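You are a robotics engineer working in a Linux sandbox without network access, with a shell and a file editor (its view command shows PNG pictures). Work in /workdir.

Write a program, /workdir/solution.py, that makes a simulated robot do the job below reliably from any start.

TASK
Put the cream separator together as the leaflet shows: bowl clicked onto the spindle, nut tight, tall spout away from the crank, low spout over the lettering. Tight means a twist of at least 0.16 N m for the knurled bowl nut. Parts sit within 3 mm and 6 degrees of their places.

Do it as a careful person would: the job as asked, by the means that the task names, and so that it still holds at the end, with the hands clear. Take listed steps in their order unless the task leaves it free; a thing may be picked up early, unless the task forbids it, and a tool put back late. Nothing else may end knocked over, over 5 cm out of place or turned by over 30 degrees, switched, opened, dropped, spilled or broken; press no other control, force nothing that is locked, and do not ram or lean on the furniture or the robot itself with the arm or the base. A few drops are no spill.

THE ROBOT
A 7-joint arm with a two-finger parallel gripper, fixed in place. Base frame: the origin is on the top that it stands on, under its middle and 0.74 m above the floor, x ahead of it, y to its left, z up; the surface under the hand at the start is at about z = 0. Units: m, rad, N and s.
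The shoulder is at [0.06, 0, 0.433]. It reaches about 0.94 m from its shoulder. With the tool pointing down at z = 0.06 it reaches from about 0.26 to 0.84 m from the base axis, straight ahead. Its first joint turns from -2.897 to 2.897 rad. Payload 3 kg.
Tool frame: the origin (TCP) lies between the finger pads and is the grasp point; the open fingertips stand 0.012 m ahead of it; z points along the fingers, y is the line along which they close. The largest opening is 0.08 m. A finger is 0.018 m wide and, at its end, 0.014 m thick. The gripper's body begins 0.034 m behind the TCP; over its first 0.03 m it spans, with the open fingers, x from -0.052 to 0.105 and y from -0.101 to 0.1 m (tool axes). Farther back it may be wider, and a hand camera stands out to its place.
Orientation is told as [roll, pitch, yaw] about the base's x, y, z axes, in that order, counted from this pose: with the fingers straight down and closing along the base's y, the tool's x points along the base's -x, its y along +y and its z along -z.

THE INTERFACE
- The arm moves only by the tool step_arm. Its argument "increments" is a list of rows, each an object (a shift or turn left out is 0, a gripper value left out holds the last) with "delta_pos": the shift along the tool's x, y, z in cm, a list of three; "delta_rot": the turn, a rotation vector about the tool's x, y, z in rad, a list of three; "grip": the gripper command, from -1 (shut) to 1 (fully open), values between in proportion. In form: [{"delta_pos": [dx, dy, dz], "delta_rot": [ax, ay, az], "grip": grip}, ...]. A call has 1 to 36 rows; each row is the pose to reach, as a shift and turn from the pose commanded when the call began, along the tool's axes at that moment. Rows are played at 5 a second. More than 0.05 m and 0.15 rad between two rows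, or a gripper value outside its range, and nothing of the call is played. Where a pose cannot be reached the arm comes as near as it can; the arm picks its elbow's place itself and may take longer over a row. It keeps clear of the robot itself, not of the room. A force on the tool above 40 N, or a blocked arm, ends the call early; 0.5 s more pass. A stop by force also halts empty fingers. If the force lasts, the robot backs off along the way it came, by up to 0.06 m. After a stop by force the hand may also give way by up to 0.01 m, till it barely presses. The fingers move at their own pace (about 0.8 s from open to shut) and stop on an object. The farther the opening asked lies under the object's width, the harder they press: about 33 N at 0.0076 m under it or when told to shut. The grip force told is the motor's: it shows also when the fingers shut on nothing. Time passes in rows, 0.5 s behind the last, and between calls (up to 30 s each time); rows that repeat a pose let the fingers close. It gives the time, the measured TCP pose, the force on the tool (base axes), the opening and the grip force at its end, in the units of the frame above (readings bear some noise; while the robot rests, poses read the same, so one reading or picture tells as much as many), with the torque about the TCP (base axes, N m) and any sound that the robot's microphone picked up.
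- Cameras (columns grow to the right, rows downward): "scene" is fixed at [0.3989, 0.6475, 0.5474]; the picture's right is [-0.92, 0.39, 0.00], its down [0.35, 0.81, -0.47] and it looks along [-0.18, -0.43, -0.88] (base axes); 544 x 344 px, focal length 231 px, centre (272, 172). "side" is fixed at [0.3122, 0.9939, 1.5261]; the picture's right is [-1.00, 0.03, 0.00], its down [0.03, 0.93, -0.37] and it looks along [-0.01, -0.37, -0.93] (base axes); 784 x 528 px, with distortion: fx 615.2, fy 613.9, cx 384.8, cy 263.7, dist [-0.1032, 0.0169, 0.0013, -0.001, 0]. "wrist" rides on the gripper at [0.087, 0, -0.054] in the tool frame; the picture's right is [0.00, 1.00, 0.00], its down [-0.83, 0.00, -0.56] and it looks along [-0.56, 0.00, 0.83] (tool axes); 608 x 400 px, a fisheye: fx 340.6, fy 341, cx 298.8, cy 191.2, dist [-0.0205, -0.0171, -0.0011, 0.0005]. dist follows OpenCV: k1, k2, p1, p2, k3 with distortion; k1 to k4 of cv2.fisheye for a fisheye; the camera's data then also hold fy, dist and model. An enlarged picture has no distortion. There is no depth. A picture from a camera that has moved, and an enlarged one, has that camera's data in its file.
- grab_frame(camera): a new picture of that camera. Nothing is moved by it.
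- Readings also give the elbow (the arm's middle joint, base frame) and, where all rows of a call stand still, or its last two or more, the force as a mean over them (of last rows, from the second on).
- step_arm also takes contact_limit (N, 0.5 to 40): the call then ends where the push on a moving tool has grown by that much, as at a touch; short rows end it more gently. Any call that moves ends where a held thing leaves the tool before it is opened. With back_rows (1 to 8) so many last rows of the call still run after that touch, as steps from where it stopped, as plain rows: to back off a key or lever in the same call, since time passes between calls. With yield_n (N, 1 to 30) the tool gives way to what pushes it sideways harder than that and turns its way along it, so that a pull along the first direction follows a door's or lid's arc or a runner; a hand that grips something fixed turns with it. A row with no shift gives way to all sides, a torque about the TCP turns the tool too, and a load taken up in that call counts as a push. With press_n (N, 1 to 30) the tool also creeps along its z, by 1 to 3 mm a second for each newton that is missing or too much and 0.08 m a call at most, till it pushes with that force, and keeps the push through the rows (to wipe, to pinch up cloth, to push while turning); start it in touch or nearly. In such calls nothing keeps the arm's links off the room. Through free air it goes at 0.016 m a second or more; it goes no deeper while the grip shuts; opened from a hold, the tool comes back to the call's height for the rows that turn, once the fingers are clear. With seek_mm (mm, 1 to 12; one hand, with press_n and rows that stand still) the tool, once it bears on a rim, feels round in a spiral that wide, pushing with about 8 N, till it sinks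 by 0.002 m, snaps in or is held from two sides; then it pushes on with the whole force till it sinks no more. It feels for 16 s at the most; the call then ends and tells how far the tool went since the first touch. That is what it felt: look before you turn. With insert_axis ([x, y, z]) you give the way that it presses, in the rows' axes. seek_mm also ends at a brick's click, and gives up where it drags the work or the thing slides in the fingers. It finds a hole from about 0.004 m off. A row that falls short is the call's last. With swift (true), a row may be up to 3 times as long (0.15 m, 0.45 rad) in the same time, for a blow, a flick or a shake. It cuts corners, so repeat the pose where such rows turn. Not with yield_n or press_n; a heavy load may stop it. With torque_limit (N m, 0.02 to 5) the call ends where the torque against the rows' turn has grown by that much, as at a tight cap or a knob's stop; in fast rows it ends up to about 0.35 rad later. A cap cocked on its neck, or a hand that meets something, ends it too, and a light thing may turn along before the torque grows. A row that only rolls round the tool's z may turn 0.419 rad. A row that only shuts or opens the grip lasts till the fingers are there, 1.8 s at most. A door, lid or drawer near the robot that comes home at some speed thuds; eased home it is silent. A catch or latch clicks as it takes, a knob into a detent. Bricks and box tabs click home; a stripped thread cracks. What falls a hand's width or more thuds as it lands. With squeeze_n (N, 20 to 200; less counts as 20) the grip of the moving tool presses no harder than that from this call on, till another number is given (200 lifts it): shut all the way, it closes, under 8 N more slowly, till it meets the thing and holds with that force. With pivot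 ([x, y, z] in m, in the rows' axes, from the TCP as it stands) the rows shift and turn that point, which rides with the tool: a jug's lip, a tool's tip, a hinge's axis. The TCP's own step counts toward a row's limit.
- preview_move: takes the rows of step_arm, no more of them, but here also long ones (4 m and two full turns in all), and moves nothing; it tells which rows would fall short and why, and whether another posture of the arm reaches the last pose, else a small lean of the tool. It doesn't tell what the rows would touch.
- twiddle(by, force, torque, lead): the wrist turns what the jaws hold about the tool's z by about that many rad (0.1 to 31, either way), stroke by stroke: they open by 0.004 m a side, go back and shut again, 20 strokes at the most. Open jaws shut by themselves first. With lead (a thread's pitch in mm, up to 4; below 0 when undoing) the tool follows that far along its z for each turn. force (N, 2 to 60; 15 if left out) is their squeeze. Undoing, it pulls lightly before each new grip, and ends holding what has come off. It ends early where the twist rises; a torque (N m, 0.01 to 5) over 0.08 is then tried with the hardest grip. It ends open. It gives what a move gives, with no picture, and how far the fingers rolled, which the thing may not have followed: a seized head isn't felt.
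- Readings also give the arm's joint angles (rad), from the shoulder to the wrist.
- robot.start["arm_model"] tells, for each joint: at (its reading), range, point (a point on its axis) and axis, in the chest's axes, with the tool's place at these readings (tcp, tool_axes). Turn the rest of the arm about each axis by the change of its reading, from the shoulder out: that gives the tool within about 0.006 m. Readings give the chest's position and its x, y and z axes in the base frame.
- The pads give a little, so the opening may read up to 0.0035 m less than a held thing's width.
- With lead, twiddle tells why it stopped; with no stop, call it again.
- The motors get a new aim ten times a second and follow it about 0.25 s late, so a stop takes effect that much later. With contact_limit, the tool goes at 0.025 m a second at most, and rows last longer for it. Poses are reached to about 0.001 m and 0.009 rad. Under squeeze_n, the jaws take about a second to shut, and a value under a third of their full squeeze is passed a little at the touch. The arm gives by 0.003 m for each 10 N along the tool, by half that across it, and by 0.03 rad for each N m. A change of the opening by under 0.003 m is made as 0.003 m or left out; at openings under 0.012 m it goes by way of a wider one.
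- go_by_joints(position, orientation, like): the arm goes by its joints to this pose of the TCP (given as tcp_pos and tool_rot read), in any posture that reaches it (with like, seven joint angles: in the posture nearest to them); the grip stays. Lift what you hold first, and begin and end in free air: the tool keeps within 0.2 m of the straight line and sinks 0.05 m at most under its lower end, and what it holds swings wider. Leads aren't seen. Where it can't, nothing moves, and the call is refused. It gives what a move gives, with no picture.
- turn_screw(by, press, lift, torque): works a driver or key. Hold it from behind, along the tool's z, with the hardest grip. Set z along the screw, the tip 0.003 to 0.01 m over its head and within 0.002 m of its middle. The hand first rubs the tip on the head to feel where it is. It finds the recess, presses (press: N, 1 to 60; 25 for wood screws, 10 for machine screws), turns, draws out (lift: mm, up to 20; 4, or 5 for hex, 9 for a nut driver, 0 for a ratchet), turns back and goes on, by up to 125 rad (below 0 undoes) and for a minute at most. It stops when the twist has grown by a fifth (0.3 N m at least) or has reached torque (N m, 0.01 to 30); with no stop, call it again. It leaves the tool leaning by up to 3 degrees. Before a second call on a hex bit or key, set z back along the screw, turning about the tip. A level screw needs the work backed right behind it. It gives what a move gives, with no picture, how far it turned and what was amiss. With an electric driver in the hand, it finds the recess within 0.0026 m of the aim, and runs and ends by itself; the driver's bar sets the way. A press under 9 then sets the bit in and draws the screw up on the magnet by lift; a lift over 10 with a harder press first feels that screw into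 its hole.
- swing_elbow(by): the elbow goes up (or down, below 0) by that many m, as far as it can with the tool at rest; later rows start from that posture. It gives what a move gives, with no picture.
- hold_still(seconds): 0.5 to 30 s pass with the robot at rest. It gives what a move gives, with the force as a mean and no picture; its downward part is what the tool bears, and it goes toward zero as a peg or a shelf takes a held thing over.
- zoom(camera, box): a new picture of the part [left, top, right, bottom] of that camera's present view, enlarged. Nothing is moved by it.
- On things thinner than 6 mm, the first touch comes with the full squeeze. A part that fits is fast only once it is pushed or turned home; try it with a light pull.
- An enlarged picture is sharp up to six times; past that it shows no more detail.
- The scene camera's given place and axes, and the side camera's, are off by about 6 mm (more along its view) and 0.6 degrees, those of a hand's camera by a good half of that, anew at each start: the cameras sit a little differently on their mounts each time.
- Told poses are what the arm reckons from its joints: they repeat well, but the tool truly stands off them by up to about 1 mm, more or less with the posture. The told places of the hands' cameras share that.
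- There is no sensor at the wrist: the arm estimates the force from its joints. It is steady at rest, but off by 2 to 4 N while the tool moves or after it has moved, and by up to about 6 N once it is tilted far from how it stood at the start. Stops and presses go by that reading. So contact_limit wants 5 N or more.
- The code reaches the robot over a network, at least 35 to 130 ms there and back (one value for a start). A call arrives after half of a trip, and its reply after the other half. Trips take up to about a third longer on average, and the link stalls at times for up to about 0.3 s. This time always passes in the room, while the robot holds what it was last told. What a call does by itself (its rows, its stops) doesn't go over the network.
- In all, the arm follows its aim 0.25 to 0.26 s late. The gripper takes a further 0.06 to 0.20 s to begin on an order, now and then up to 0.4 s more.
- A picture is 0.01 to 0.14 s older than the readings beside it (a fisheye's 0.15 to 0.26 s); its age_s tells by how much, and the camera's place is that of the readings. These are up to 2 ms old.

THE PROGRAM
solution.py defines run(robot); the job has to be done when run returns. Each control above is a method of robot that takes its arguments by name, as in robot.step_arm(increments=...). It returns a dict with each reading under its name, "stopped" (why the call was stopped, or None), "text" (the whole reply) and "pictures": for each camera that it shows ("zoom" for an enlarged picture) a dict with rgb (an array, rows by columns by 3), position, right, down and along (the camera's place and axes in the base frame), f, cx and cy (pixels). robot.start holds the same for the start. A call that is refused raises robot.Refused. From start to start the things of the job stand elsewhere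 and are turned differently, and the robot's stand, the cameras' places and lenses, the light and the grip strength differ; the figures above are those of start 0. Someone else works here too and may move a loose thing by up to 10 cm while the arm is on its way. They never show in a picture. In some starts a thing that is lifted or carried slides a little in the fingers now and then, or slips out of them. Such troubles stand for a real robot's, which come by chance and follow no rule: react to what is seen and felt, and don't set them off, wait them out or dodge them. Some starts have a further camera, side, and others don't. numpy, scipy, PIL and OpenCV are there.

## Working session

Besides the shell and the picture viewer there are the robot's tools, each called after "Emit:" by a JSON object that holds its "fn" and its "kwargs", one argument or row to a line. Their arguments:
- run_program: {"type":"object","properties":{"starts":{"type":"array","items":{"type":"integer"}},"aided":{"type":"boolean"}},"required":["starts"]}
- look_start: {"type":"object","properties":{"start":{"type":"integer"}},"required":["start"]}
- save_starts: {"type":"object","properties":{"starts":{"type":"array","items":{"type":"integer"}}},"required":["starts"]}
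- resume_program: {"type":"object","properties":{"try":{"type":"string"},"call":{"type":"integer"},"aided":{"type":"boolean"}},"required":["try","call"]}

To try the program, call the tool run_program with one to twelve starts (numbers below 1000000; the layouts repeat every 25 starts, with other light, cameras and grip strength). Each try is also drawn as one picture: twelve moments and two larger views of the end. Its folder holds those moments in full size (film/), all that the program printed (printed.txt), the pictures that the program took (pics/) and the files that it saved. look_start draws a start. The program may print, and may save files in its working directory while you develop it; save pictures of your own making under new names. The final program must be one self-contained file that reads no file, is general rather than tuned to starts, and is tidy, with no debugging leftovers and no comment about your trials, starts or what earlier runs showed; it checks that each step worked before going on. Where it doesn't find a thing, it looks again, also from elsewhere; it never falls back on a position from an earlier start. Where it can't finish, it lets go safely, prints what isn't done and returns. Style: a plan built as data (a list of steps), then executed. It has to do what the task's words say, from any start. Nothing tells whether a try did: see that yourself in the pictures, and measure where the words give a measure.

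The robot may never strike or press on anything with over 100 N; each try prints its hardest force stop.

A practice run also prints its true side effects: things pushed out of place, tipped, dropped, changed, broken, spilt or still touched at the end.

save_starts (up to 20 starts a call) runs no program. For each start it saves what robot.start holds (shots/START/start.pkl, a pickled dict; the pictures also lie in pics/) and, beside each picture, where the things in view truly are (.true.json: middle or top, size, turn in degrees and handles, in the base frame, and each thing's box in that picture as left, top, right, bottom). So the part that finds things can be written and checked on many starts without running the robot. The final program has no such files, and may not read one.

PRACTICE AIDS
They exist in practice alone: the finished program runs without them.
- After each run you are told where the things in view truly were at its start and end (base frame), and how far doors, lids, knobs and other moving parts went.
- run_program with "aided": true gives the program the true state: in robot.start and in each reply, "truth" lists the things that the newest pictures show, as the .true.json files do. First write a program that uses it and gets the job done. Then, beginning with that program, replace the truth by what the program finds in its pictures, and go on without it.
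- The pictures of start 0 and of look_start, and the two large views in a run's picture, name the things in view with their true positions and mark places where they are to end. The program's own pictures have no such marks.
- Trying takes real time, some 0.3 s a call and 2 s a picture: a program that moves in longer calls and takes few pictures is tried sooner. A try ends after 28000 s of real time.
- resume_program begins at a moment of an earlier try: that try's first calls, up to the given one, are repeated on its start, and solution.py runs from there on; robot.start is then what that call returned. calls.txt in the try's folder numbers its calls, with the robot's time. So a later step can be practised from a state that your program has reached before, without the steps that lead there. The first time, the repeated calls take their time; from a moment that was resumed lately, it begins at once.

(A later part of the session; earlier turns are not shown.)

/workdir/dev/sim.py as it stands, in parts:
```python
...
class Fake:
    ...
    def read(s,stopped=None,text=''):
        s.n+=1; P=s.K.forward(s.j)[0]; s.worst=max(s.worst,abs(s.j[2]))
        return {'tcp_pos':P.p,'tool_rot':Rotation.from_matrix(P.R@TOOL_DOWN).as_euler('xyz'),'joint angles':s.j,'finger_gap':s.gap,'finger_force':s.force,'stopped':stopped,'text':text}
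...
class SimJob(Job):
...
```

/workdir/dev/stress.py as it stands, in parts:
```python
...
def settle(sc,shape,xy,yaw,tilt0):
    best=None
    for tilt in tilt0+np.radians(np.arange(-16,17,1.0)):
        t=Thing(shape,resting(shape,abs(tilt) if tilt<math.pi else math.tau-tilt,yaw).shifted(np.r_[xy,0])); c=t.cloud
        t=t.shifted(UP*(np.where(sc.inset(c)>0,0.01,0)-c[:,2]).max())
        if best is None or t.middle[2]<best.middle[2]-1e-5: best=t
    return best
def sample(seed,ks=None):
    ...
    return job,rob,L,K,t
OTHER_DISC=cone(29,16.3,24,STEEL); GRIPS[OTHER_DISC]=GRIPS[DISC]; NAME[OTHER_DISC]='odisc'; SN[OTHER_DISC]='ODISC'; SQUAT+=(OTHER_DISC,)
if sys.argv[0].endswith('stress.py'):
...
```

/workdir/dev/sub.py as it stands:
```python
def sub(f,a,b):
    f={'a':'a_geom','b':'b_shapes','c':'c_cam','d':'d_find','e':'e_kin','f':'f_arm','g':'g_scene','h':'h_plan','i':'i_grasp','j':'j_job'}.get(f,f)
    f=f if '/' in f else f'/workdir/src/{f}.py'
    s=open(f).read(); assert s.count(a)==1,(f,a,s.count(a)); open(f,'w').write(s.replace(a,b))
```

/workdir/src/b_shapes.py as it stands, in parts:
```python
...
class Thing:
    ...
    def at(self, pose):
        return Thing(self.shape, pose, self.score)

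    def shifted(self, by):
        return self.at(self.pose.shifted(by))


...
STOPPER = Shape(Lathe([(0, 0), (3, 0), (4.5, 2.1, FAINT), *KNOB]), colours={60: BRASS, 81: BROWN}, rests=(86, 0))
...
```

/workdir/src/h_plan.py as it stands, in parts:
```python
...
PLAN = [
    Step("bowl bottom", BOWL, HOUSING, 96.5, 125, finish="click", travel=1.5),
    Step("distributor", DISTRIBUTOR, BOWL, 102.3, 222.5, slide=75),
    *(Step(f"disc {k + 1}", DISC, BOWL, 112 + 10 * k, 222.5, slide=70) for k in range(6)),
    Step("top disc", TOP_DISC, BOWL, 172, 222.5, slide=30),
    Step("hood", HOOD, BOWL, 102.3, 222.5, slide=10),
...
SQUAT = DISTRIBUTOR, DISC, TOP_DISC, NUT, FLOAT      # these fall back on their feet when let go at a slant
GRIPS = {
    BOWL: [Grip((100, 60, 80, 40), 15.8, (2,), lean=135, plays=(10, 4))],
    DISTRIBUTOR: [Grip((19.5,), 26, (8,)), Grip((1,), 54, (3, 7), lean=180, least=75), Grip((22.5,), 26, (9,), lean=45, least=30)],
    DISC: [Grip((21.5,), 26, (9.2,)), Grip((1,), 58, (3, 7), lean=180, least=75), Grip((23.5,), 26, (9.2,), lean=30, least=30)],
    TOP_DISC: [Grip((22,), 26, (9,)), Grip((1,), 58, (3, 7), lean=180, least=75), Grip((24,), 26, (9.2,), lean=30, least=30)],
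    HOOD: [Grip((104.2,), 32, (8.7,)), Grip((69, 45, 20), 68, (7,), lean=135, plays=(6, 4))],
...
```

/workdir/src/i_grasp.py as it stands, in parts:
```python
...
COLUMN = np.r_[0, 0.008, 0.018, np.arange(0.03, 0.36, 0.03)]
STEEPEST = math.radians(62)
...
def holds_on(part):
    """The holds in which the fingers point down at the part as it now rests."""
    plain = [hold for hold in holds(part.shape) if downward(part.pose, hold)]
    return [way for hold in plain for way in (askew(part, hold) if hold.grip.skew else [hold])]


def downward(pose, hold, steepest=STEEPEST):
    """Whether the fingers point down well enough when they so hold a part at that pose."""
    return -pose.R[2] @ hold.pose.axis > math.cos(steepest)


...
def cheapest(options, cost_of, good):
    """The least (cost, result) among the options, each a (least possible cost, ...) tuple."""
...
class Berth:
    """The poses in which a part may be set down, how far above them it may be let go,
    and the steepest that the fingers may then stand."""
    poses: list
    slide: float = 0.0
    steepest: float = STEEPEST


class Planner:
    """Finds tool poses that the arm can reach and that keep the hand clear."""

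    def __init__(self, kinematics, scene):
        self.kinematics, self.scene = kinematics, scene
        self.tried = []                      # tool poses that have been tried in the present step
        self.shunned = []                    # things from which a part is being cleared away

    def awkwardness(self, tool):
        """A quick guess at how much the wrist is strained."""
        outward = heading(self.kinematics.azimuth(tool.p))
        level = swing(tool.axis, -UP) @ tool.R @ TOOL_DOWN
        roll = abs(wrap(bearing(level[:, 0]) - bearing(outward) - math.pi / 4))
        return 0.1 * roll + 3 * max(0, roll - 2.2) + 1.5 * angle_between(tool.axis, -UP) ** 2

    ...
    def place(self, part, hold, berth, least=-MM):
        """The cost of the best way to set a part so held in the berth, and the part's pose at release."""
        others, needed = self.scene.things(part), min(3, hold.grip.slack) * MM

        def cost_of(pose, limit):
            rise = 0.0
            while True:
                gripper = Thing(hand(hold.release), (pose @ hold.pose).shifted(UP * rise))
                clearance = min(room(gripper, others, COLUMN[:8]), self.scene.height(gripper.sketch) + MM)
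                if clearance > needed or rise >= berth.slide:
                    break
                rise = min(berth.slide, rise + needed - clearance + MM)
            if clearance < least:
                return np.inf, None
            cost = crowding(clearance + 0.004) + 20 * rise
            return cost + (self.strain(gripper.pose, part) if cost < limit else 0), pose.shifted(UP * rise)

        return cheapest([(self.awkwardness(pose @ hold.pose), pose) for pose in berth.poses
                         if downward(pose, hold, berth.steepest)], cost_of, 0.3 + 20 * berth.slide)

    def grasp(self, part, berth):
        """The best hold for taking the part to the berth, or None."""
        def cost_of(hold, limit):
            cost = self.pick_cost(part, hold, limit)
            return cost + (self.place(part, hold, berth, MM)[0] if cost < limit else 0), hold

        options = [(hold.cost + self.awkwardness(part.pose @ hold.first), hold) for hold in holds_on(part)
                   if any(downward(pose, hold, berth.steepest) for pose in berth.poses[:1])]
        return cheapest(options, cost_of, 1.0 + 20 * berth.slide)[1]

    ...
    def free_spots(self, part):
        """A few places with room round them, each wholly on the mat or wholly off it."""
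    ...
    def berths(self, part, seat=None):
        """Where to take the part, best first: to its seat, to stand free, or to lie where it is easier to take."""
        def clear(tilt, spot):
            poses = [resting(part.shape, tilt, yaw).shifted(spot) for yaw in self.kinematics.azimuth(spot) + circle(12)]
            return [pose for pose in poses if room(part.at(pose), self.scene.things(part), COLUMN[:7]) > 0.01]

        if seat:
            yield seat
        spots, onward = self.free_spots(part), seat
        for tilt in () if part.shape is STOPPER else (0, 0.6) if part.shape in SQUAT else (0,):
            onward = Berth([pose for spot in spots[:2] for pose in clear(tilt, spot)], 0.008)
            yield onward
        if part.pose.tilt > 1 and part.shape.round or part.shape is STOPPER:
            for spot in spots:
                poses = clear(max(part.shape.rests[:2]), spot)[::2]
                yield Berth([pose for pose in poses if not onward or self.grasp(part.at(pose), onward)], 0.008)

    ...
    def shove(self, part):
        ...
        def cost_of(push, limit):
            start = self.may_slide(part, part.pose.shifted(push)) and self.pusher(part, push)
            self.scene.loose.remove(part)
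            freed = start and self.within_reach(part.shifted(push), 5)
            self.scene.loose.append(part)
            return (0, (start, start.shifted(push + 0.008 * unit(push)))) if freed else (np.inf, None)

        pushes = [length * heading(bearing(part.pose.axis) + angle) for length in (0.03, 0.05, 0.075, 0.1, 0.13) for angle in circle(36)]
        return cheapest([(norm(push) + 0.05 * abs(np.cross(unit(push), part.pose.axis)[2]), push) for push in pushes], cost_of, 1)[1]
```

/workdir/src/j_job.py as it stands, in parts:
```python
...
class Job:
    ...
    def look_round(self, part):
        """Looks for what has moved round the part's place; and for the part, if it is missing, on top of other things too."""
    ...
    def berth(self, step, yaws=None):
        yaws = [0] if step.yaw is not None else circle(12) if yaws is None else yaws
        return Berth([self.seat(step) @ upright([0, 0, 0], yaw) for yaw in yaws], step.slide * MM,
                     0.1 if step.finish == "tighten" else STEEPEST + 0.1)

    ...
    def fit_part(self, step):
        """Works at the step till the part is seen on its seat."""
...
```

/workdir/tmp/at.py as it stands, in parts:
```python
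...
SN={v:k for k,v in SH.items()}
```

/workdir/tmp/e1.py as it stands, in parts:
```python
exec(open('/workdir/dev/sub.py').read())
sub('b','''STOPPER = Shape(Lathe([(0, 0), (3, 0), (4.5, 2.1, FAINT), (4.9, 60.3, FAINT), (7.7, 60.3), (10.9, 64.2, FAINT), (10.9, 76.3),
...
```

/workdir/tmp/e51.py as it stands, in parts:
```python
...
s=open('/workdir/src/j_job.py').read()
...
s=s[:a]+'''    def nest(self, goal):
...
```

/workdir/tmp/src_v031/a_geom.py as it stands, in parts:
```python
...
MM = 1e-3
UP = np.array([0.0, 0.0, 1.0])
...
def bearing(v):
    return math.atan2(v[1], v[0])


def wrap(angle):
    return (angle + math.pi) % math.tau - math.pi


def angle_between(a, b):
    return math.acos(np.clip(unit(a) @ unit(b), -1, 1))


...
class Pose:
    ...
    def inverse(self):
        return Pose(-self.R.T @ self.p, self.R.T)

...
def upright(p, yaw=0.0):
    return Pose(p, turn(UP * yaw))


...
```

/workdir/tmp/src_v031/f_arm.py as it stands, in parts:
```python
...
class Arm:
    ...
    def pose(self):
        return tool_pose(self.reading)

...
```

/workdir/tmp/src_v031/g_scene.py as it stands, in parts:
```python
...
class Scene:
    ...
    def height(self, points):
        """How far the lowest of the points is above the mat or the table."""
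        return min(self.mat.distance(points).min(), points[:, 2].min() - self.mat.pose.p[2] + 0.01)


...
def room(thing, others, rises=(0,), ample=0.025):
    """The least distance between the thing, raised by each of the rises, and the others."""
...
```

```bash
cd /workdir; export OMP_NUM_THREADS=1; pkill -f "stress.py 0 100"; sed -i "s/^OTHER_DISC=cone/Scene.rummage=lambda *a:[]\nOTHER_DISC=cone/" dev/stress.py; cat > tmp/t09.py <<'E'
import sys
exec(open('/workdir/dev/stress.py').read())
job,rob,L,K,t=sample(int(sys.argv[1])); sc=job.scene; P=job.planner; F=sc.mat.pose
def d(t): return f"{SN[t.shape]} {np.round(F.inverse(t.pose.p)*1000)} t{math.degrees(t.pose.tilt):.0f} b{math.degrees(wrap(bearing(t.pose.axis)-F.yaw)):.0f}"
_g=Planner.grasp; depth=[0]
def grasp(p,part,berth):
    t0=time.time(); r=_g(p,part,berth)
    if part in p.scene.loose: print('   grasp',d(part),'->',len(berth.poses),berth.poses and d(part.at(berth.poses[0])),r and (GRIPS[part.shape].index(r.grip),round(math.degrees(angle_between(r.pose.axis,-UP)))),'%.1fs'%(time.time()-t0),flush=True)
    return r
Planner.grasp=grasp
_lg=SimJob.let_go
def lg(s): print('  let go',d(s.carried),flush=True); _lg(s)
SimJob.let_go=lg
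_pk=Job.park
def pk(s,seat=None): print('  park; spots',[np.round(F.inverse(x)[:2]*1000) for x in P.free_spots(s.carried)]); _pk(s,seat)
Job.park=pk
print('spots',[np.round(F.inverse(x)[:2]*1000) for x in P.free_spots(t)])
job.fit_part(PLAN[K])
E
timeout 150 python3 tmp/t09.py 11 2>&1 | cut -c1-200; cat tmp/st_b.txt | tail -n +13 | cut -c1-200
```

```text
spots [array([-160.,  -20.]), array([-360.,   40.]), array([-240.,   60.]), array([-300.,   60.])]
   grasp DISTRIBUTOR [-417.  -98.   24.] t180 b134 -> 12 DISTRIBUTOR [  0.   0. 102.] t0 b-90 None 0.0s
   grasp DISTRIBUTOR [-417.  -98.   24.] t180 b134 -> 24 DISTRIBUTOR [-160.  -20.    0.] t0 b-90 None 0.0s
   grasp DISTRIBUTOR [-417.  -98.   24.] t180 b134 -> 24 DISTRIBUTOR [-159.  -13.   15.] t34 b-94 None 0.0s
   grasp DISTRIBUTOR [-417.  -98.   24.] t180 b134 -> 2 DISTRIBUTOR [-159.  -10.   24.] t125 b-94 (1, 135) 15.4s
  park; spots [array([-160.,  -20.]), array([-360.,   40.]), array([-240.,   60.]), array([-300.,   60.])]
  let go DISTRIBUTOR [-152.  -26.   22.] t125 b146
   grasp DISTRIBUTOR [-152.  -26.   22.] t125 b146 -> 12 DISTRIBUTOR [  0.   0. 102.] t0 b-90 None 0.0s
   grasp DISTRIBUTOR [-152.  -26.   22.] t125 b146 -> 24 DISTRIBUTOR [-160.  -20.    0.] t0 b-90 None 0.0s
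   grasp DISTRIBUTOR [-152.  -26.   22.] t125 b146 -> 24 DISTRIBUTOR [-159.  -13.   15.] t34 b-94 None 0.4s
   grasp DISTRIBUTOR [-152.  -26.   22.] t125 b146 -> 2 DISTRIBUTOR [-159.  -10.   24.] t125 b-94 (1, 105) 0.6s
  park; spots [array([-160.,  -20.]), array([-360.,   40.]), array([-240.,   60.]), array([-180.,  -80.])]
  let go DISTRIBUTOR [-152.  -25.   22.] t125 b146
   grasp DISTRIBUTOR [-152.  -25.   22.] t125 b146 -> 12 DISTRIBUTOR [  0.   0. 102.] t0 b-90 None 0.0s
   grasp DISTRIBUTOR [-152.  -25.   22.] t125 b146 -> 24 DISTRIBUTOR [-160.  -20.    0.] t0 b-90 None 0.0s
   grasp DISTRIBUTOR [-152.  -25.   22.] t125 b146 -> 24 DISTRIBUTOR [-159.  -13.   15.] t34 b-94 None 0.3s
   grasp DISTRIBUTOR [-152.  -25.   22.] t125 b146 -> 2 DISTRIBUTOR [-159.  -10.   24.] t125 b-94 (1, 105) 2.2s
  park; spots [array([-160.,  -20.]), array([-360.,   40.]), array([-240.,   60.]), array([-180.,  -80.])]
  let go DISTRIBUTOR [-152.  -25.   22.] t125 b146
   grasp DISTRIBUTOR [-152.  -25.   22.] t125 b146 -> 12 DISTRIBUTOR [  0.   0. 102.] t0 b-90 None 0.0s
   grasp DISTRIBUTOR [-152.  -25.   22.] t125 b146 -> 24 DISTRIBUTOR [-160.  -20.    0.] t0 b-90 None 0.0s
   grasp DISTRIBUTOR [-152.  -25.   22.] t125 b146 -> 24 DISTRIBUTOR [-159.  -13.   15.] t34 b-94 None 0.3s
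   grasp DISTRIBUTOR [-152.  -25.   22.] t125 b146 -> 2 DISTRIBUTOR [-159.  -10.   24.] t125 b-94 (1, 105) 1.7s
  park; spots [array([-160.,  -20.]), array([-360.,   40.]), array([-240.,   60.]), array([-180.,  -80.])]
  let go DISTRIBUTOR [-152.  -25.   22.] t125 b146
   grasp DISTRIBUTOR [-152.  -25.   22.] t125 b146 -> 12 DISTRIBUTOR [  0.   0. 102.] t0 b-90 None 0.0s
   grasp DISTRIBUTOR [-152.  -25.   22.] t125 b146 -> 24 DISTRIBUTOR [-160.  -20.    0.] t0 b-90 None 0.0s
   grasp DISTRIBUTOR [-152.  -25.   22.] t125 b146 -> 24 DISTRIBUTOR [-159.  -13.   15.] t34 b-94 None 0.4s
   grasp DISTRIBUTOR [-152.  -25.   22.] t125 b146 -> 2 DISTRIBUTOR [-159.  -10.   24.] t125 b-94 (1, 135) 2.2s
```

```bash
cd /workdir; export OMP_NUM_THREADS=1; pkill -f stress.py; cat > tmp/e2.py <<'E'
exec(open('/workdir/dev/sub.py').read())
sub('j','''            self.scene.loose.append(part)
        else:
            self.look_round(part)
''','''            self.scene.loose.append(part.shifted(-UP * self.scene.height(part.cloud)))
        else:
            self.look_round(part)
''')
sub('/workdir/dev/stress.py',"np.arange(-16,17,1.0)","np.arange(-8,9,1.0) if shape is not STOPPER else np.arange(-16,17,1.0)")
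E
python3 tmp/e2.py; tail -n +13 tmp/st_b.txt | cut -c1-200; (timeout 1700 python3 dev/stress.py 11 100 > tmp/st_a.txt 2>&1 &); (timeout 1700 python3 dev/stress.py 113 200 > tmp/st_b.txt 2>&1 &); sleep 570; cat tmp/st_a.txt tmp/st_b.txt | cut -c1-200
```

```text
11 ok L3 distributor [-417.  -98.] t180 t180g1/45 t125g1/38  j3 0.1 57s
12 ok L15 disc 1 [ 198. -133.] t180 t180g1/30 t125g1/38  j3 0.1 53s
13 ok L22 tank [  39. -123.] t0   j3 0.1 15s
14 TIMEOUT L3 float [275. -95.] t134 t0milk g0/7 shove shove shove shove shove t0tank g0/60 {'there was no room for ': 5} j3 0.2 400s
15 ok L23 low spout [-269. -114.] t0   j3 0.1 8s
16 ok L13 nut [ 96. -91.] t90 t90g0/30 aside138/22  j3 0.6 17s
17 ok L18 tank [280. 102.] t0   j3 0.1 11s
113 ok L7 bowl bottom [-179.  -24.] t107 t0low cg0/15 t107g0/49  j3 0.1 47s
114 ok L4 float chamber [221. -59.] t0   j3 0.1 1s
115 ok L15 low spout [-302.  -49.] t0   j3 0.1 2s
116 ok L5 distributor [-439.   15.] t123 t123g1/33  j3 0.1 26s
117 ok L3 tank [347.   2.] t0   j3 0.1 5s
118 ok L9 stopper [-124.    9.] t84 aside60/17 t84g6/45 aside42/16  j3 0.3 34s
119 ok L10 stopper [100. 107.] t84 t84g3/31 t86g6/42  j3 0.1 58s
120 ok L8 tank [280.  30.] t0   j3 0.1 0s
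121 ok L6 tall spout [-256.   96.] t0   j3 0.1 16s
122 ok L21 float [ 286. -143.] t0   j3 0.1 13s
123 ok L0 low spout [-343. -122.] t0   j3 0.1 1s
124 ok L21 float [ 359. -189.] t134 t134g1/21 t133g1/58  j3 0.1 74s
125 ok L11 tank [ 95. 113.] t0   j3 0.1 1s
126 ok L7 bowl bottom [-128.   -5.] t107 t0bowl g0/15 t0skimmg0/15 t0low cg0/0 t107g0/34 t106g0/48  j3 0.1 46s
127 ok L12 bowl bottom [-148.   -0.] t107 t107g0/32 t106g0/48  j3 0.1 39s
128 ok L17 tall spout [-172.   87.] t82 t82g1/54  j3 0.1 3s
129 ok L13 disc 6 [ 175. -161.] t0   j3 0.1 1s
130 ok L18 hood [-51. 128.] t90 aside49/25 t90g1/21 t90g1/33 aside61/17  j3 0.1 35s
131 ok L11 tall spout [-133.   22.] t0   j3 0.1 9s
132 ok L21 distributor [-212.  -32.] t0   j3 0.1 4s
133 ok L13 stopper [125. 199.] t84 aside12/24 t84g0/21 aside12/24 t86g0/41  j3 0.1 26s
134 ok L19 stopper [ 87. 110.] t84 aside24/17 t84g5/25 aside108/15  j3 0.1 33s
135 ok L11 hood [-213.  126.] t90 t90g1/21 t90g1/33  j3 0.1 6s
136 ok L24 distributor [-128.  -76.] t123 t123g1/17 t125g1/38  j3 1.0 45s
137 ok L12 tank [359.  77.] t0   j3 0.1 4s
138 ok L16 nut [162.  44.] t90 t90g0/30 aside214/25  j3 0.5 14s
```

```bash
cd /workdir; ps aux | grep stress | grep -v grep | wc -l; tail -n +8 tmp/st_a.txt | cut -c1-200; tail -n +27 tmp/st_b.txt | cut -c1-200; diff -r src tmp/src_v031 | grep -c '^[<>]'
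```

```text
4
18 ok L22 top disc [ -72. -127.] t180 t180g1/45 aside24/21 t125g1/35 aside36/25  j3 1.0 102s
19 ok L14 top disc [-227. -141.] t125 t125g1/35  j3 0.1 9s
20 ok L22 disc 3 [  -2. -138.] t126 t126g1/53  j3 0.1 26s
21 ok L7 float [ 119. -148.] t0   j3 0.1 41s
22 ok L19 disc 6 [230.  25.] t126 t126g1/14 t125g1/50  j3 0.1 80s
23 ok L0 low spout [-282.   89.] t0   j3 0.1 1s
139 ok L11 top disc [-239. -124.] t180 t180g1/45 t125g1/35  j3 0.2 55s
140 ok L15 low spout [-297.   26.] t0   j3 0.1 2s
141 ok L9 float chamber [199. -26.] t0   j3 0.1 1s
142 ok L0 bowl bottom [ -62. -108.] t107 t107g0/2 t106g0/48  j3 0.1 12s
143 ok L23 top disc [-399. -154.] t180 t180g1/30 t125g1/38  j3 1.0 55s
144 ok L7 float [ 349. -167.] t0   j3 0.1 25s
145 ok L13 nut [113. -74.] t0 aside89/15  j3 0.4 16s
146 ok L21 float [ 464. -109.] t0   j3 0.1 16s
147 ok L1 stopper [127.  88.] t84 t84g0/39 aside115/10  j3 0.1 6s
148 ok L2 tall spout [-171.   28.] t0   j3 0.1 8s
149 ok L7 bowl bottom [-121. -119.] t107 t0skimmg0/15 t0low cg0/15 t107g0/17 t106g0/48  j3 0.1 117s
19
```

```bash
cd /workdir; export OMP_NUM_THREADS=1; pkill -f "stress.py 11 100"; timeout 200 python3 tmp/t09.py 14 2>&1 | cut -c1-170 | head -50
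```

```text
spots [array([-280.,  -40.]), array([-340.,  -20.]), array([-220.,  -60.]), array([-360.,   40.])]
   grasp FLOAT [ 279. -103.   22.] t134 b116 -> 12 FLOAT [  0.   0. 242.] t0 b-90 None 0.0s
   grasp FLOAT [ 279. -103.   22.] t134 b116 -> 24 FLOAT [-280.  -40.    0.] t0 b-90 None 0.0s
   grasp FLOAT [ 279. -103.   22.] t134 b116 -> 24 FLOAT [-278.  -33.   10.] t34 b-110 None 0.1s
   grasp FLOAT [ 279. -103.   22.] t134 b116 -> 0 [] None 0.0s
   grasp FLOAT [ 279. -103.   22.] t134 b116 -> 0 [] None 0.0s
   grasp FLOAT [ 279. -103.   22.] t134 b116 -> 0 [] None 0.0s
   grasp FLOAT [ 279. -103.   22.] t134 b116 -> 0 [] None 0.0s
   grasp FLOAT [ 279. -103.   22.] t134 b116 -> 12 FLOAT [  0.   0. 242.] t0 b-90 None 0.0s
   grasp FLOAT [ 279. -103.   22.] t134 b116 -> 24 FLOAT [-280.  -40.    0.] t0 b-90 None 0.0s
   grasp FLOAT [ 279. -103.   22.] t134 b116 -> 24 FLOAT [-278.  -33.   10.] t34 b-110 None 0.1s
   grasp FLOAT [ 279. -103.   22.] t134 b116 -> 0 [] None 0.0s
   grasp FLOAT [ 279. -103.   22.] t134 b116 -> 0 [] None 0.0s
   grasp FLOAT [ 279. -103.   22.] t134 b116 -> 0 [] None 0.0s
   grasp FLOAT [ 279. -103.   22.] t134 b116 -> 0 [] None 0.0s
   grasp FLOAT [ 279. -103.   22.] t134 b116 -> 12 FLOAT [  0.   0. 242.] t0 b-90 None 0.0s
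   grasp FLOAT [ 279. -103.   22.] t134 b116 -> 24 FLOAT [-280.  -40.    0.] t0 b-90 None 0.0s
   grasp FLOAT [ 279. -103.   22.] t134 b116 -> 24 FLOAT [-278.  -33.   10.] t34 b-110 None 0.2s
   grasp FLOAT [ 279. -103.   22.] t134 b116 -> 0 [] None 0.0s
   grasp FLOAT [ 279. -103.   22.] t134 b116 -> 0 [] None 0.0s
   grasp FLOAT [ 279. -103.   22.] t134 b116 -> 0 [] None 0.0s
   grasp FLOAT [ 279. -103.   22.] t134 b116 -> 0 [] None 0.0s
   grasp TANK [355.  51.   0.] t0 b-117 -> 24 TANK [-280.  -40.    0.] t0 b-90 (0, 7) 0.3s
  park; spots [array([-280.,  -40.]), array([-340.,  -20.]), array([-220.,  -60.]), array([-360.,   40.])]
  let go TANK [-280.  -40.   -2.] t0 b-39
   grasp FLOAT [ 279. -103.   22.] t134 b116 -> 12 FLOAT [  0.   0. 242.] t0 b-90 None 0.0s
   grasp FLOAT [ 279. -103.   22.] t134 b116 -> 24 FLOAT [260. -60.   0.] t0 b-90 None 0.0s
   grasp FLOAT [ 279. -103.   22.] t134 b116 -> 24 FLOAT [255. -55.  10.] t34 b-48 None 0.2s
   grasp FLOAT [ 279. -103.   22.] t134 b116 -> 0 [] None 0.0s
   grasp FLOAT [ 279. -103.   22.] t134 b116 -> 0 [] None 0.0s
   grasp FLOAT [ 279. -103.   22.] t134 b116 -> 0 [] None 0.0s
   grasp FLOAT [ 279. -103.   22.] t134 b116 -> 0 [] None 0.0s
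   grasp FLOAT [ 279. -103.   22.] t134 b116 -> 12 FLOAT [  0.   0. 242.] t0 b-90 None 0.0s
   grasp FLOAT [ 279. -103.   22.] t134 b116 -> 24 FLOAT [260. -60.   0.] t0 b-90 None 0.0s
   grasp FLOAT [ 279. -103.   22.] t134 b116 -> 24 FLOAT [255. -55.  10.] t34 b-48 None 0.1s
   grasp FLOAT [ 279. -103.   22.] t134 b116 -> 0 [] None 0.0s
   grasp FLOAT [ 279. -103.   22.] t134 b116 -> 0 [] None 0.0s
   grasp FLOAT [ 279. -103.   22.] t134 b116 -> 0 [] None 0.0s
   grasp FLOAT [ 279. -103.   22.] t134 b116 -> 0 [] None 0.0s
float: there was no room for the hand round it
   grasp FLOAT [266. -76.  22.] t134 b116 -> 12 FLOAT [  0.   0. 242.] t0 b-90 None 0.0s
   grasp FLOAT [266. -76.  22.] t134 b116 -> 24 FLOAT [260. -60.   0.] t0 b-90 None 0.0s
   grasp FLOAT [266. -76.  22.] t134 b116 -> 24 FLOAT [255. -55.  10.] t34 b-48 None 0.1s
   grasp FLOAT [266. -76.  22.] t134 b116 -> 0 [] None 0.0s
   grasp FLOAT [266. -76.  22.] t134 b116 -> 0 [] None 0.0s
   grasp FLOAT [266. -76.  22.] t134 b116 -> 0 [] None 0.0s
   grasp FLOAT [266. -76.  22.] t134 b116 -> 0 [] None 0.0s
   grasp FLOAT [266. -76.  22.] t134 b116 -> 12 FLOAT [  0.   0. 242.] t0 b-90 None 0.0s
   grasp FLOAT [266. -76.  22.] t134 b116 -> 24 FLOAT [260. -60.   0.] t0 b-90 None 0.0s
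   grasp FLOAT [266. -76.  22.] t134 b116 -> 24 FLOAT [255. -55.  10.] t34 b-48 None 0.1s
```

```bash
cd /workdir; export OMP_NUM_THREADS=1; pkill -f "stress.py"; tail -n +38 tmp/st_b.txt | cut -c1-200; cat > tmp/e3.py <<'E'
exec(open('/workdir/dev/sub.py').read())
sub('i','(0, 0.6) if part.shape in SQUAT','(0, 0.6, 0.85) if part.shape in SQUAT')
E
python3 tmp/e3.py; (timeout 1700 python3 dev/stress.py 14,124,22,11,$(seq -s, 24 100) > tmp/st_a.txt 2>&1 &); (timeout 1700 python3 dev/stress.py 156 300 > tmp/st_b.txt 2>&1 &); sleep 560; cat tmp/st_a.txt tmp/st_b.txt | grep -v "t0   j3" | cut -c1-200
```

```text
150 ok L13 bowl bottom [-183.  -55.] t107 t0bowl g0/15 t107g0/49  j3 0.1 18s
151 ok L18 hood [-217.   66.] t90 t90g1/47 aside36/21  j3 0.3 9s
152 ok L17 distributor [-516.  -22.] t123 t123g1/48  j3 0.2 16s
14 ok L3 float [275. -95.] t134 t134g1/32  j3 0.5 37s
124 ok L21 float [ 359. -189.] t134 t134g1/29  j3 0.3 36s
22 ok L19 disc 6 [230.  25.] t126 t126g1/39  j3 0.1 22s
11 ok L3 distributor [-417.  -98.] t180 t180g1/45 t125g1/38  j3 0.1 82s
156 ok L24 distributor [-436. -147.] t123 t123g1/33  j3 0.1 27s
157 TIMEOUT L0 disc 1 [ -2. 139.] t180 t105tank g0/15  j3 0.1 400s
158 ok L10 stopper [ 88. 161.] t91 t91g2/29 t86g5/26  j3 0.2 43s
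159 ok L21 float [ 456. -180.] t8   j3 0.1 16s
160 ok L1 hood [-222.  230.] t90 t90g1/47 t90g1/33  j3 0.1 36s
161 ok L24 hood [-146.  129.] t85 t85g1/25  j3 0.1 3s
162 ok L13 bowl bottom [-199. -166.] t102 t0skimmg0/0 t102g0/44  j3 0.1 24s
```

```bash
cd /workdir; cat tmp/st_a.txt tmp/st_b.txt | tail -n +5 | grep -v "t0   j3" | cut -c1-200; wc -l tmp/st_?.txt; top -bn1 | head -12
```

```text
24 TIMEOUT L9 disc 3 [  75. -110.] t180   j3 0.0 400s
25 ok L12 distributor [128. -87.] t180 t180g1/30 t125g1/35  j3 0.1 101s
26 ok L21 hood [-155.    4.] t90 t90g1/15 t90g1/30  j3 0.1 9s
156 ok L24 distributor [-436. -147.] t123 t123g1/33  j3 0.1 27s
157 TIMEOUT L0 disc 1 [ -2. 139.] t180 t105tank g0/15  j3 0.1 400s
158 ok L10 stopper [ 88. 161.] t91 t91g2/29 t86g5/26  j3 0.2 43s
159 ok L21 float [ 456. -180.] t8   j3 0.1 16s
160 ok L1 hood [-222.  230.] t90 t90g1/47 t90g1/33  j3 0.1 36s
161 ok L24 hood [-146.  129.] t85 t85g1/25  j3 0.1 3s
162 ok L13 bowl bottom [-199. -166.] t102 t0skimmg0/0 t102g0/44  j3 0.1 24s
   9 tmp/st_a.txt
   8 tmp/st_b.txt
  17 total
top - 14:22:56 up 11:58,  0 users,  load average: 2.00, 2.00, 1.94
Tasks: 83 total, 3 running, 80 sleep, 0 d-sleep, 0 stopped, 0 zombie
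%Cpu(s):100.0 us,  0.0 sy,  0.0 ni,  0.0 id,  0.0 wa,  0.0 hi,  0.0 si,  0.0 st 
MiB Mem :   3984.7 total,   3230.2 free,    573.2 used,    421.1 buff/cache     
MiB Swap:      0.0 total,      0.0 free,      0.0 used.   3411.5 avail Mem 

  PID USER      PR  NI    VIRT    RES    SHR S  %CPU  %MEM     TIME+ COMMAND
 5025 agent     20   0  479072 164804  54220 R 100.0   4.0  11:42.67 python3.13
 5026 agent     20   0  477956 163656  54024 R 100.0   4.0  11:38.91 python3.13
    1 root      10 -10   65800  13444   9888 S   0.0   0.3   3:22.33 process_a+
    2 root      20   0       0      0      0 S   0.0   0.0   0:00.01 kthreadd
    3 root      20   0       0      0      0 S   0.0   0.0   0:00.00 pool_work+
```

```bash
cd /workdir; export OMP_NUM_THREADS=1; pkill -f "stress.py 156"; cat > tmp/t10.py <<'E'
import cProfile,pstats,signal,sys
def alarm(*a): raise SystemExit
signal.signal(signal.SIGALRM,alarm); signal.alarm(int(sys.argv[2]))
pr=cProfile.Profile(); pr.enable()
try: exec(open('/workdir/tmp/t09.py').read())
except SystemExit: pass
pr.disable(); pstats.Stats(pr).sort_stats('cumtime').print_stats(32)
E
timeout 400 python3 tmp/t10.py 24 200 2>&1 | cut -c1-170 | grep -v "^$" | head -70
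```

```text
spots [array([-160.,  -40.]), array([120.,  60.]), array([100., -40.]), array([-140.,   20.])]
   grasp DISC [  75. -110.   24.] t180 b115 -> 12 DISC [  0.   0. 132.] t0 b-90 None 0.0s
   grasp DISC [  75. -110.   24.] t180 b115 -> 24 DISC [-160.  -40.    0.] t0 b-90 None 0.0s
   grasp DISC [  75. -110.   24.] t180 b115 -> 24 DISC [-160.  -33.   16.] t34 b-87 None 0.0s
   grasp DISC [  75. -110.   24.] t180 b115 -> 24 DISC [-161.  -31.   22.] t49 b-87 None 0.0s
   grasp DISC [  75. -110.   24.] t180 b115 -> 4 DISC [-161.  -30.   25.] t125 b-87 None 7.2s
   grasp DISC [  75. -110.   24.] t180 b115 -> 3 DISC [113.  67.  25.] t125 b-41 None 8.7s
   grasp DISC [  75. -110.   24.] t180 b115 -> 0 [] None 0.0s
   grasp DISC [  75. -110.   24.] t180 b115 -> 1 DISC [-132.   26.   25.] t125 b-142 None 9.7s
   grasp DISC [  75. -110.   24.] t180 b115 -> 12 DISC [  0.   0. 132.] t0 b-90 None 0.0s
   grasp DISC [  75. -110.   24.] t180 b115 -> 24 DISC [-160.  -40.    0.] t0 b-90 None 0.0s
   grasp DISC [  75. -110.   24.] t180 b115 -> 24 DISC [-160.  -33.   16.] t34 b-87 None 0.0s
   grasp DISC [  75. -110.   24.] t180 b115 -> 24 DISC [-161.  -31.   22.] t49 b-87 None 0.0s
   grasp DISC [  75. -110.   24.] t180 b115 -> 4 DISC [-161.  -30.   25.] t125 b-87 None 7.5s
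         25809116 function calls (25788210 primitive calls) in 199.965 seconds
   Ordered by: cumulative time
   List reduced from 2672 to 32 due to restriction <32>
   ncalls  tottime  percall  cumtime  percall filename:lineno(function)
    533/1    0.020    0.000  200.000  200.000 {built-in method builtins.exec}
        1    0.000    0.000  198.850  198.850 /workdir/src/j_job.py:503(fit_part)
        1    0.000    0.000  198.850  198.850 /workdir/src/j_job.py:297(pick)
        1    0.000    0.000  198.850  198.850 <string>:25(choose)
        1    0.000    0.000  198.850  198.850 /workdir/src/j_job.py:255(choose)
   238/47    0.078    0.000  192.603    4.098 /workdir/src/i_grasp.py:103(cheapest)
        1    0.000    0.000  187.097  187.097 /workdir/src/j_job.py:225(approach)
        2    0.000    0.000  187.037   93.518 /workdir/src/i_grasp.py:338(any_grasp)
  101/100    0.000    0.000  183.536    1.835 {built-in method builtins.next}
       15    0.000    0.000  183.534   12.236 /workdir/src/i_grasp.py:340(<genexpr>)
       41    0.001    0.000  183.193    4.468 <string>:6(grasp)
       41    0.042    0.001  183.182    4.468 /workdir/src/i_grasp.py:265(grasp)
     5563    0.024    0.000  181.699    0.033 /workdir/src/i_grasp.py:267(cost_of)
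    35972   23.699    0.001  171.903    0.005 /workdir/src/g_scene.py:203(room)
       15    0.000    0.000  150.345   10.023 /workdir/src/i_grasp.py:308(berths)
      191    0.014    0.000  119.986    0.628 /workdir/src/i_grasp.py:245(place)
     4354    1.636    0.000  119.075    0.027 /workdir/src/i_grasp.py:249(cost_of)
    51616    0.662    0.000   99.968    0.002 /workdir/src/b_shapes.py:154(distance)
   451002   33.068    0.000   90.247    0.000 /workdir/src/b_shapes.py:109(distance)
     6542    0.141    0.000   75.974    0.012 /workdir/src/i_grasp.py:235(pick_cost)
     7858    0.195    0.000   57.711    0.007 /workdir/src/i_grasp.py:75(room_to_enter)
   949009   38.432    0.000   38.794    0.000 /workdir/src/a_geom.py:78(__call__)
    71944   37.387    0.001   37.387    0.001 /workdir/src/g_scene.py:197(boxed)
   584920    5.606    0.000   24.351    0.000 /workdir/src/a_geom.py:25(norm)
      950    0.035    0.000   18.245    0.019 /workdir/src/i_grasp.py:144(strain)
   584920   17.790    0.000   17.790    0.000 {built-in method numpy._core._multiarray_umath.c_einsum}
     2636    1.480    0.001   15.183    0.006 /workdir/src/e_kin.py:37(solve)
        1    0.000    0.000   11.751   11.751 /workdir/src/i_grasp.py:328(shut_in_by)
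        6    0.001    0.000   11.751    1.959 /workdir/src/i_grasp.py:330(ease)
      767    0.002    0.000   10.861    0.014 /workdir/src/i_grasp.py:333(<lambda>)
  1200266    9.226    0.000    9.226    0.000 {method 'reduce' of 'numpy.ufunc' objects}
```

```bash
cd /workdir; export OMP_NUM_THREADS=1; pkill -f "stress.py"; tail -n +10 tmp/st_a.txt | cut -c1-200; cat > tmp/e4.py <<'E'
exec(open('/workdir/dev/sub.py').read())
sub('i','''    slide: float = 0.0
    steepest: float = STEEPEST

''','''    slide: float = 0.0
    steepest: float = STEEPEST

    def poses_for(self, hold, count=None):
        """Those that suit the hold; a squat part that is to lean is spun so that the pads are level."""
        poses = self.poses[:count]
        if hold.shape in SQUAT and poses and poses[0].tilt > 0.1:
            spins = [upright([0, 0, 0], side * math.pi / 2 - bearing(hold.pose.R[:, 1])) for side in (1, -1)]
            poses = [pose @ spin for pose in poses for spin in spins]
        return [pose for pose in poses if downward(pose, hold, self.steepest)]

''')
sub('i','''                clearance = min(room(gripper, others, COLUMN[:8]), self.scene.height(gripper.sketch) + MM)
''','''                clearance = self.scene.height(gripper.sketch) + MM
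                if clearance + berth.slide < least:
                    break
                clearance = min(clearance, room(gripper, others, COLUMN[:8]))
''')
sub('i','''        return cheapest([(self.awkwardness(pose @ hold.pose), pose) for pose in berth.poses
                         if downward(pose, hold, berth.steepest)], cost_of, 0.3 + 20 * berth.slide)
''','''        return cheapest([(self.awkwardness(pose @ hold.pose), pose) for pose in berth.poses_for(hold)], cost_of, 0.3 + 20 * berth.slide)
''')
sub('i','''        options = [(hold.cost + self.awkwardness(part.pose @ hold.first), hold) for hold in holds_on(part)
                   if any(downward(pose, hold, berth.steepest) for pose in berth.poses[:1])]
''','''        options = [(hold.cost + self.awkwardness(part.pose @ hold.first), hold) for hold in holds_on(part) if berth.poses_for(hold, 1)]
''')
E
python3 tmp/e4.py; (timeout 300 python3 dev/stress.py 157, > tmp/st_b.txt 2>&1 &) ; timeout 400 python3 tmp/t10.py 24 200 2>&1 | cut -c1-170 | grep -v "^$" | head -50; cat tmp/st_b.txt; sed -n 95,116p src/b_shapes.py; sed -n 66,84p src/a_geom.py
```

```text
29 ok L23 bowl bottom [-109.  -59.] t107 t1skimmg0/16 t0low cg0/0 t1skimmg0/1 t0skimmg0/0 t0skimmg0/15 aside37/25 shove {'there was no room for ': 1} j3 0.2 144s
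30 ok L2 disc 1 [ -36. -147.] t180 t180g1/60 t125g1/38  j3 1.0 66s
31 ok L13 stopper [ 99. 131.] t95 t95g0/10 t86g0/41  j3 0.1 33s
spots [array([-160.,  -40.]), array([120.,  60.]), array([100., -40.]), array([-140.,   20.])]
   grasp DISC [  75. -110.   24.] t180 b115 -> 12 DISC [  0.   0. 132.] t0 b-90 None 0.0s
   grasp DISC [  75. -110.   24.] t180 b115 -> 24 DISC [-160.  -40.    0.] t0 b-90 None 0.0s
   grasp DISC [  75. -110.   24.] t180 b115 -> 24 DISC [-160.  -33.   16.] t34 b-87 None 0.1s
   grasp DISC [  75. -110.   24.] t180 b115 -> 24 DISC [-161.  -31.   22.] t49 b-87 None 0.1s
   grasp DISC [  75. -110.   24.] t180 b115 -> 4 DISC [-161.  -30.   25.] t125 b-87 (1, 150) 3.0s
  park; spots [array([-160.,  -40.]), array([120.,  60.]), array([100., -40.]), array([-140.,   20.])]
  let go DISC [-168.  -45.   23.] t125 b33
   grasp DISC [-168.  -45.   25.] t125 b33 -> 12 DISC [  0.   0. 132.] t0 b-90 None 0.0s
   grasp DISC [-168.  -45.   25.] t125 b33 -> 24 DISC [-160.  -40.    0.] t0 b-90 None 0.0s
   grasp DISC [-168.  -45.   25.] t125 b33 -> 24 DISC [-160.  -33.   16.] t34 b-87 None 0.6s
   grasp DISC [-168.  -45.   25.] t125 b33 -> 24 DISC [-161.  -31.   22.] t49 b-87 (1, 105) 2.8s
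  park; spots [array([-160.,  -40.]), array([-140.,   20.]), array([-200.,   20.]), array([120.,  60.])]
  let go DISC [-147.   15.   20.] t49 b38
   grasp DISC [-147.   15.    0.] t0 b-90 -> 12 DISC [  0.   0. 132.] t0 b-90 (0, 15) 2.1s
  let go DISC [  0.   0. 161.] t0 b-138
         24552648 function calls (24528640 primitive calls) in 73.685 seconds
   Ordered by: cumulative time
   List reduced from 2718 to 32 due to restriction <32>
   ncalls  tottime  percall  cumtime  percall filename:lineno(function)
    533/1    0.013    0.000   73.705   73.705 {built-in method builtins.exec}
        1    0.000    0.000   72.979   72.979 /workdir/src/j_job.py:503(fit_part)
   221/50    0.036    0.000   64.838    1.297 /workdir/src/i_grasp.py:103(cheapest)
  196/195    0.000    0.000   51.181    0.262 {built-in method builtins.next}
    20329    7.569    0.000   50.430    0.002 /workdir/src/g_scene.py:203(room)
       22    0.001    0.000   50.342    2.288 <string>:6(grasp)
       22    0.022    0.001   50.334    2.288 /workdir/src/i_grasp.py:275(grasp)
        3    0.000    0.000   49.924   16.641 /workdir/src/j_job.py:297(pick)
        3    0.000    0.000   49.870   16.623 <string>:25(choose)
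        3    0.000    0.000   49.870   16.623 /workdir/src/j_job.py:255(choose)
     2590    0.008    0.000   48.446    0.019 /workdir/src/i_grasp.py:277(cost_of)
       24    0.000    0.000   41.936    1.747 /workdir/src/i_grasp.py:317(berths)
     5221    0.067    0.000   34.902    0.007 /workdir/src/i_grasp.py:243(pick_cost)
        3    0.000    0.000   33.174   11.058 /workdir/src/j_job.py:225(approach)
      181    0.010    0.000   32.267    0.178 /workdir/src/i_grasp.py:253(place)
        3    0.000    0.000   31.893   10.631 /workdir/src/i_grasp.py:347(any_grasp)
     3626    0.397    0.000   31.573    0.009 /workdir/src/i_grasp.py:257(cost_of)
       13    0.000    0.000   29.540    2.272 /workdir/src/i_grasp.py:349(<genexpr>)
    32116    0.238    0.000   27.924    0.001 /workdir/src/b_shapes.py:154(distance)
   231497    9.266    0.000   24.896    0.000 /workdir/src/b_shapes.py:109(distance)
        3    0.000    0.000   23.055    7.685 /workdir/src/j_job.py:454(place)
        2    0.000    0.000   22.675   11.337 <string>:15(pk)
        2    0.000    0.000   22.569   11.285 /workdir/src/j_job.py:353(park)
        9    0.000    0.000   21.640    2.404 /workdir/src/j_job.py:355(<genexpr>)
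     3948    0.089    0.000   19.804    0.005 /workdir/src/i_grasp.py:75(room_to_enter)
        3    0.000    0.000   16.694    5.565 /workdir/src/i_grasp.py:337(shut_in_by)
       18    0.003    0.000   16.693    0.927 /workdir/src/i_grasp.py:339(ease)
     2301    0.004    0.000   15.891    0.007 /workdir/src/i_grasp.py:342(<lambda>)
      924    0.025    0.000   15.221    0.016 /workdir/src/i_grasp.py:152(strain)
     2798    1.242    0.000   13.909    0.005 /workdir/src/e_kin.py:37(solve)
        return self.pose(points[on_edge]), ~outer[on_edge] @ self.pose.R.T

    def surface(self, spacing):
        points, outer = self.lattice(spacing)
        return self.pose(points[outer.any(1)])

    def hides(self, points, eye):
        back = self.pose.inverse
        p = back(points)
        d = unit(back(eye) - p) + 1e-12
        core = np.maximum(self.half - 0.1 * MM, 0)
        t = np.sort([(-core - p) / d, (core - p) / d], axis=0)
        return t[1].min(1) > np.maximum(t[0].max(1), 0)

    def distance(self, points):
        q = abs(self.pose.inverse(points)) - self.half
        return norm(np.maximum(q, 0)) + np.minimum(np.maximum(np.maximum(q[..., 0], q[..., 1]), q[..., 2]), 0)


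class Drilled(Block):
    """A box with a hole down its middle."""



def circle(count):
    return np.arange(count) * math.tau / count


class Pose:
    """A rigid placement: called on points it maps them, and `@` chains two."""

    def __init__(self, p=(0, 0, 0), R=np.eye(3)):
        self.p, self.R = np.array(p, float), np.array(R, float)

    def __call__(self, points):
        return np.asarray(points, float) @ self.R.T + self.p

    def __matmul__(self, other):
        return Pose(self(other.p), self.R @ other.R)

    @property
```

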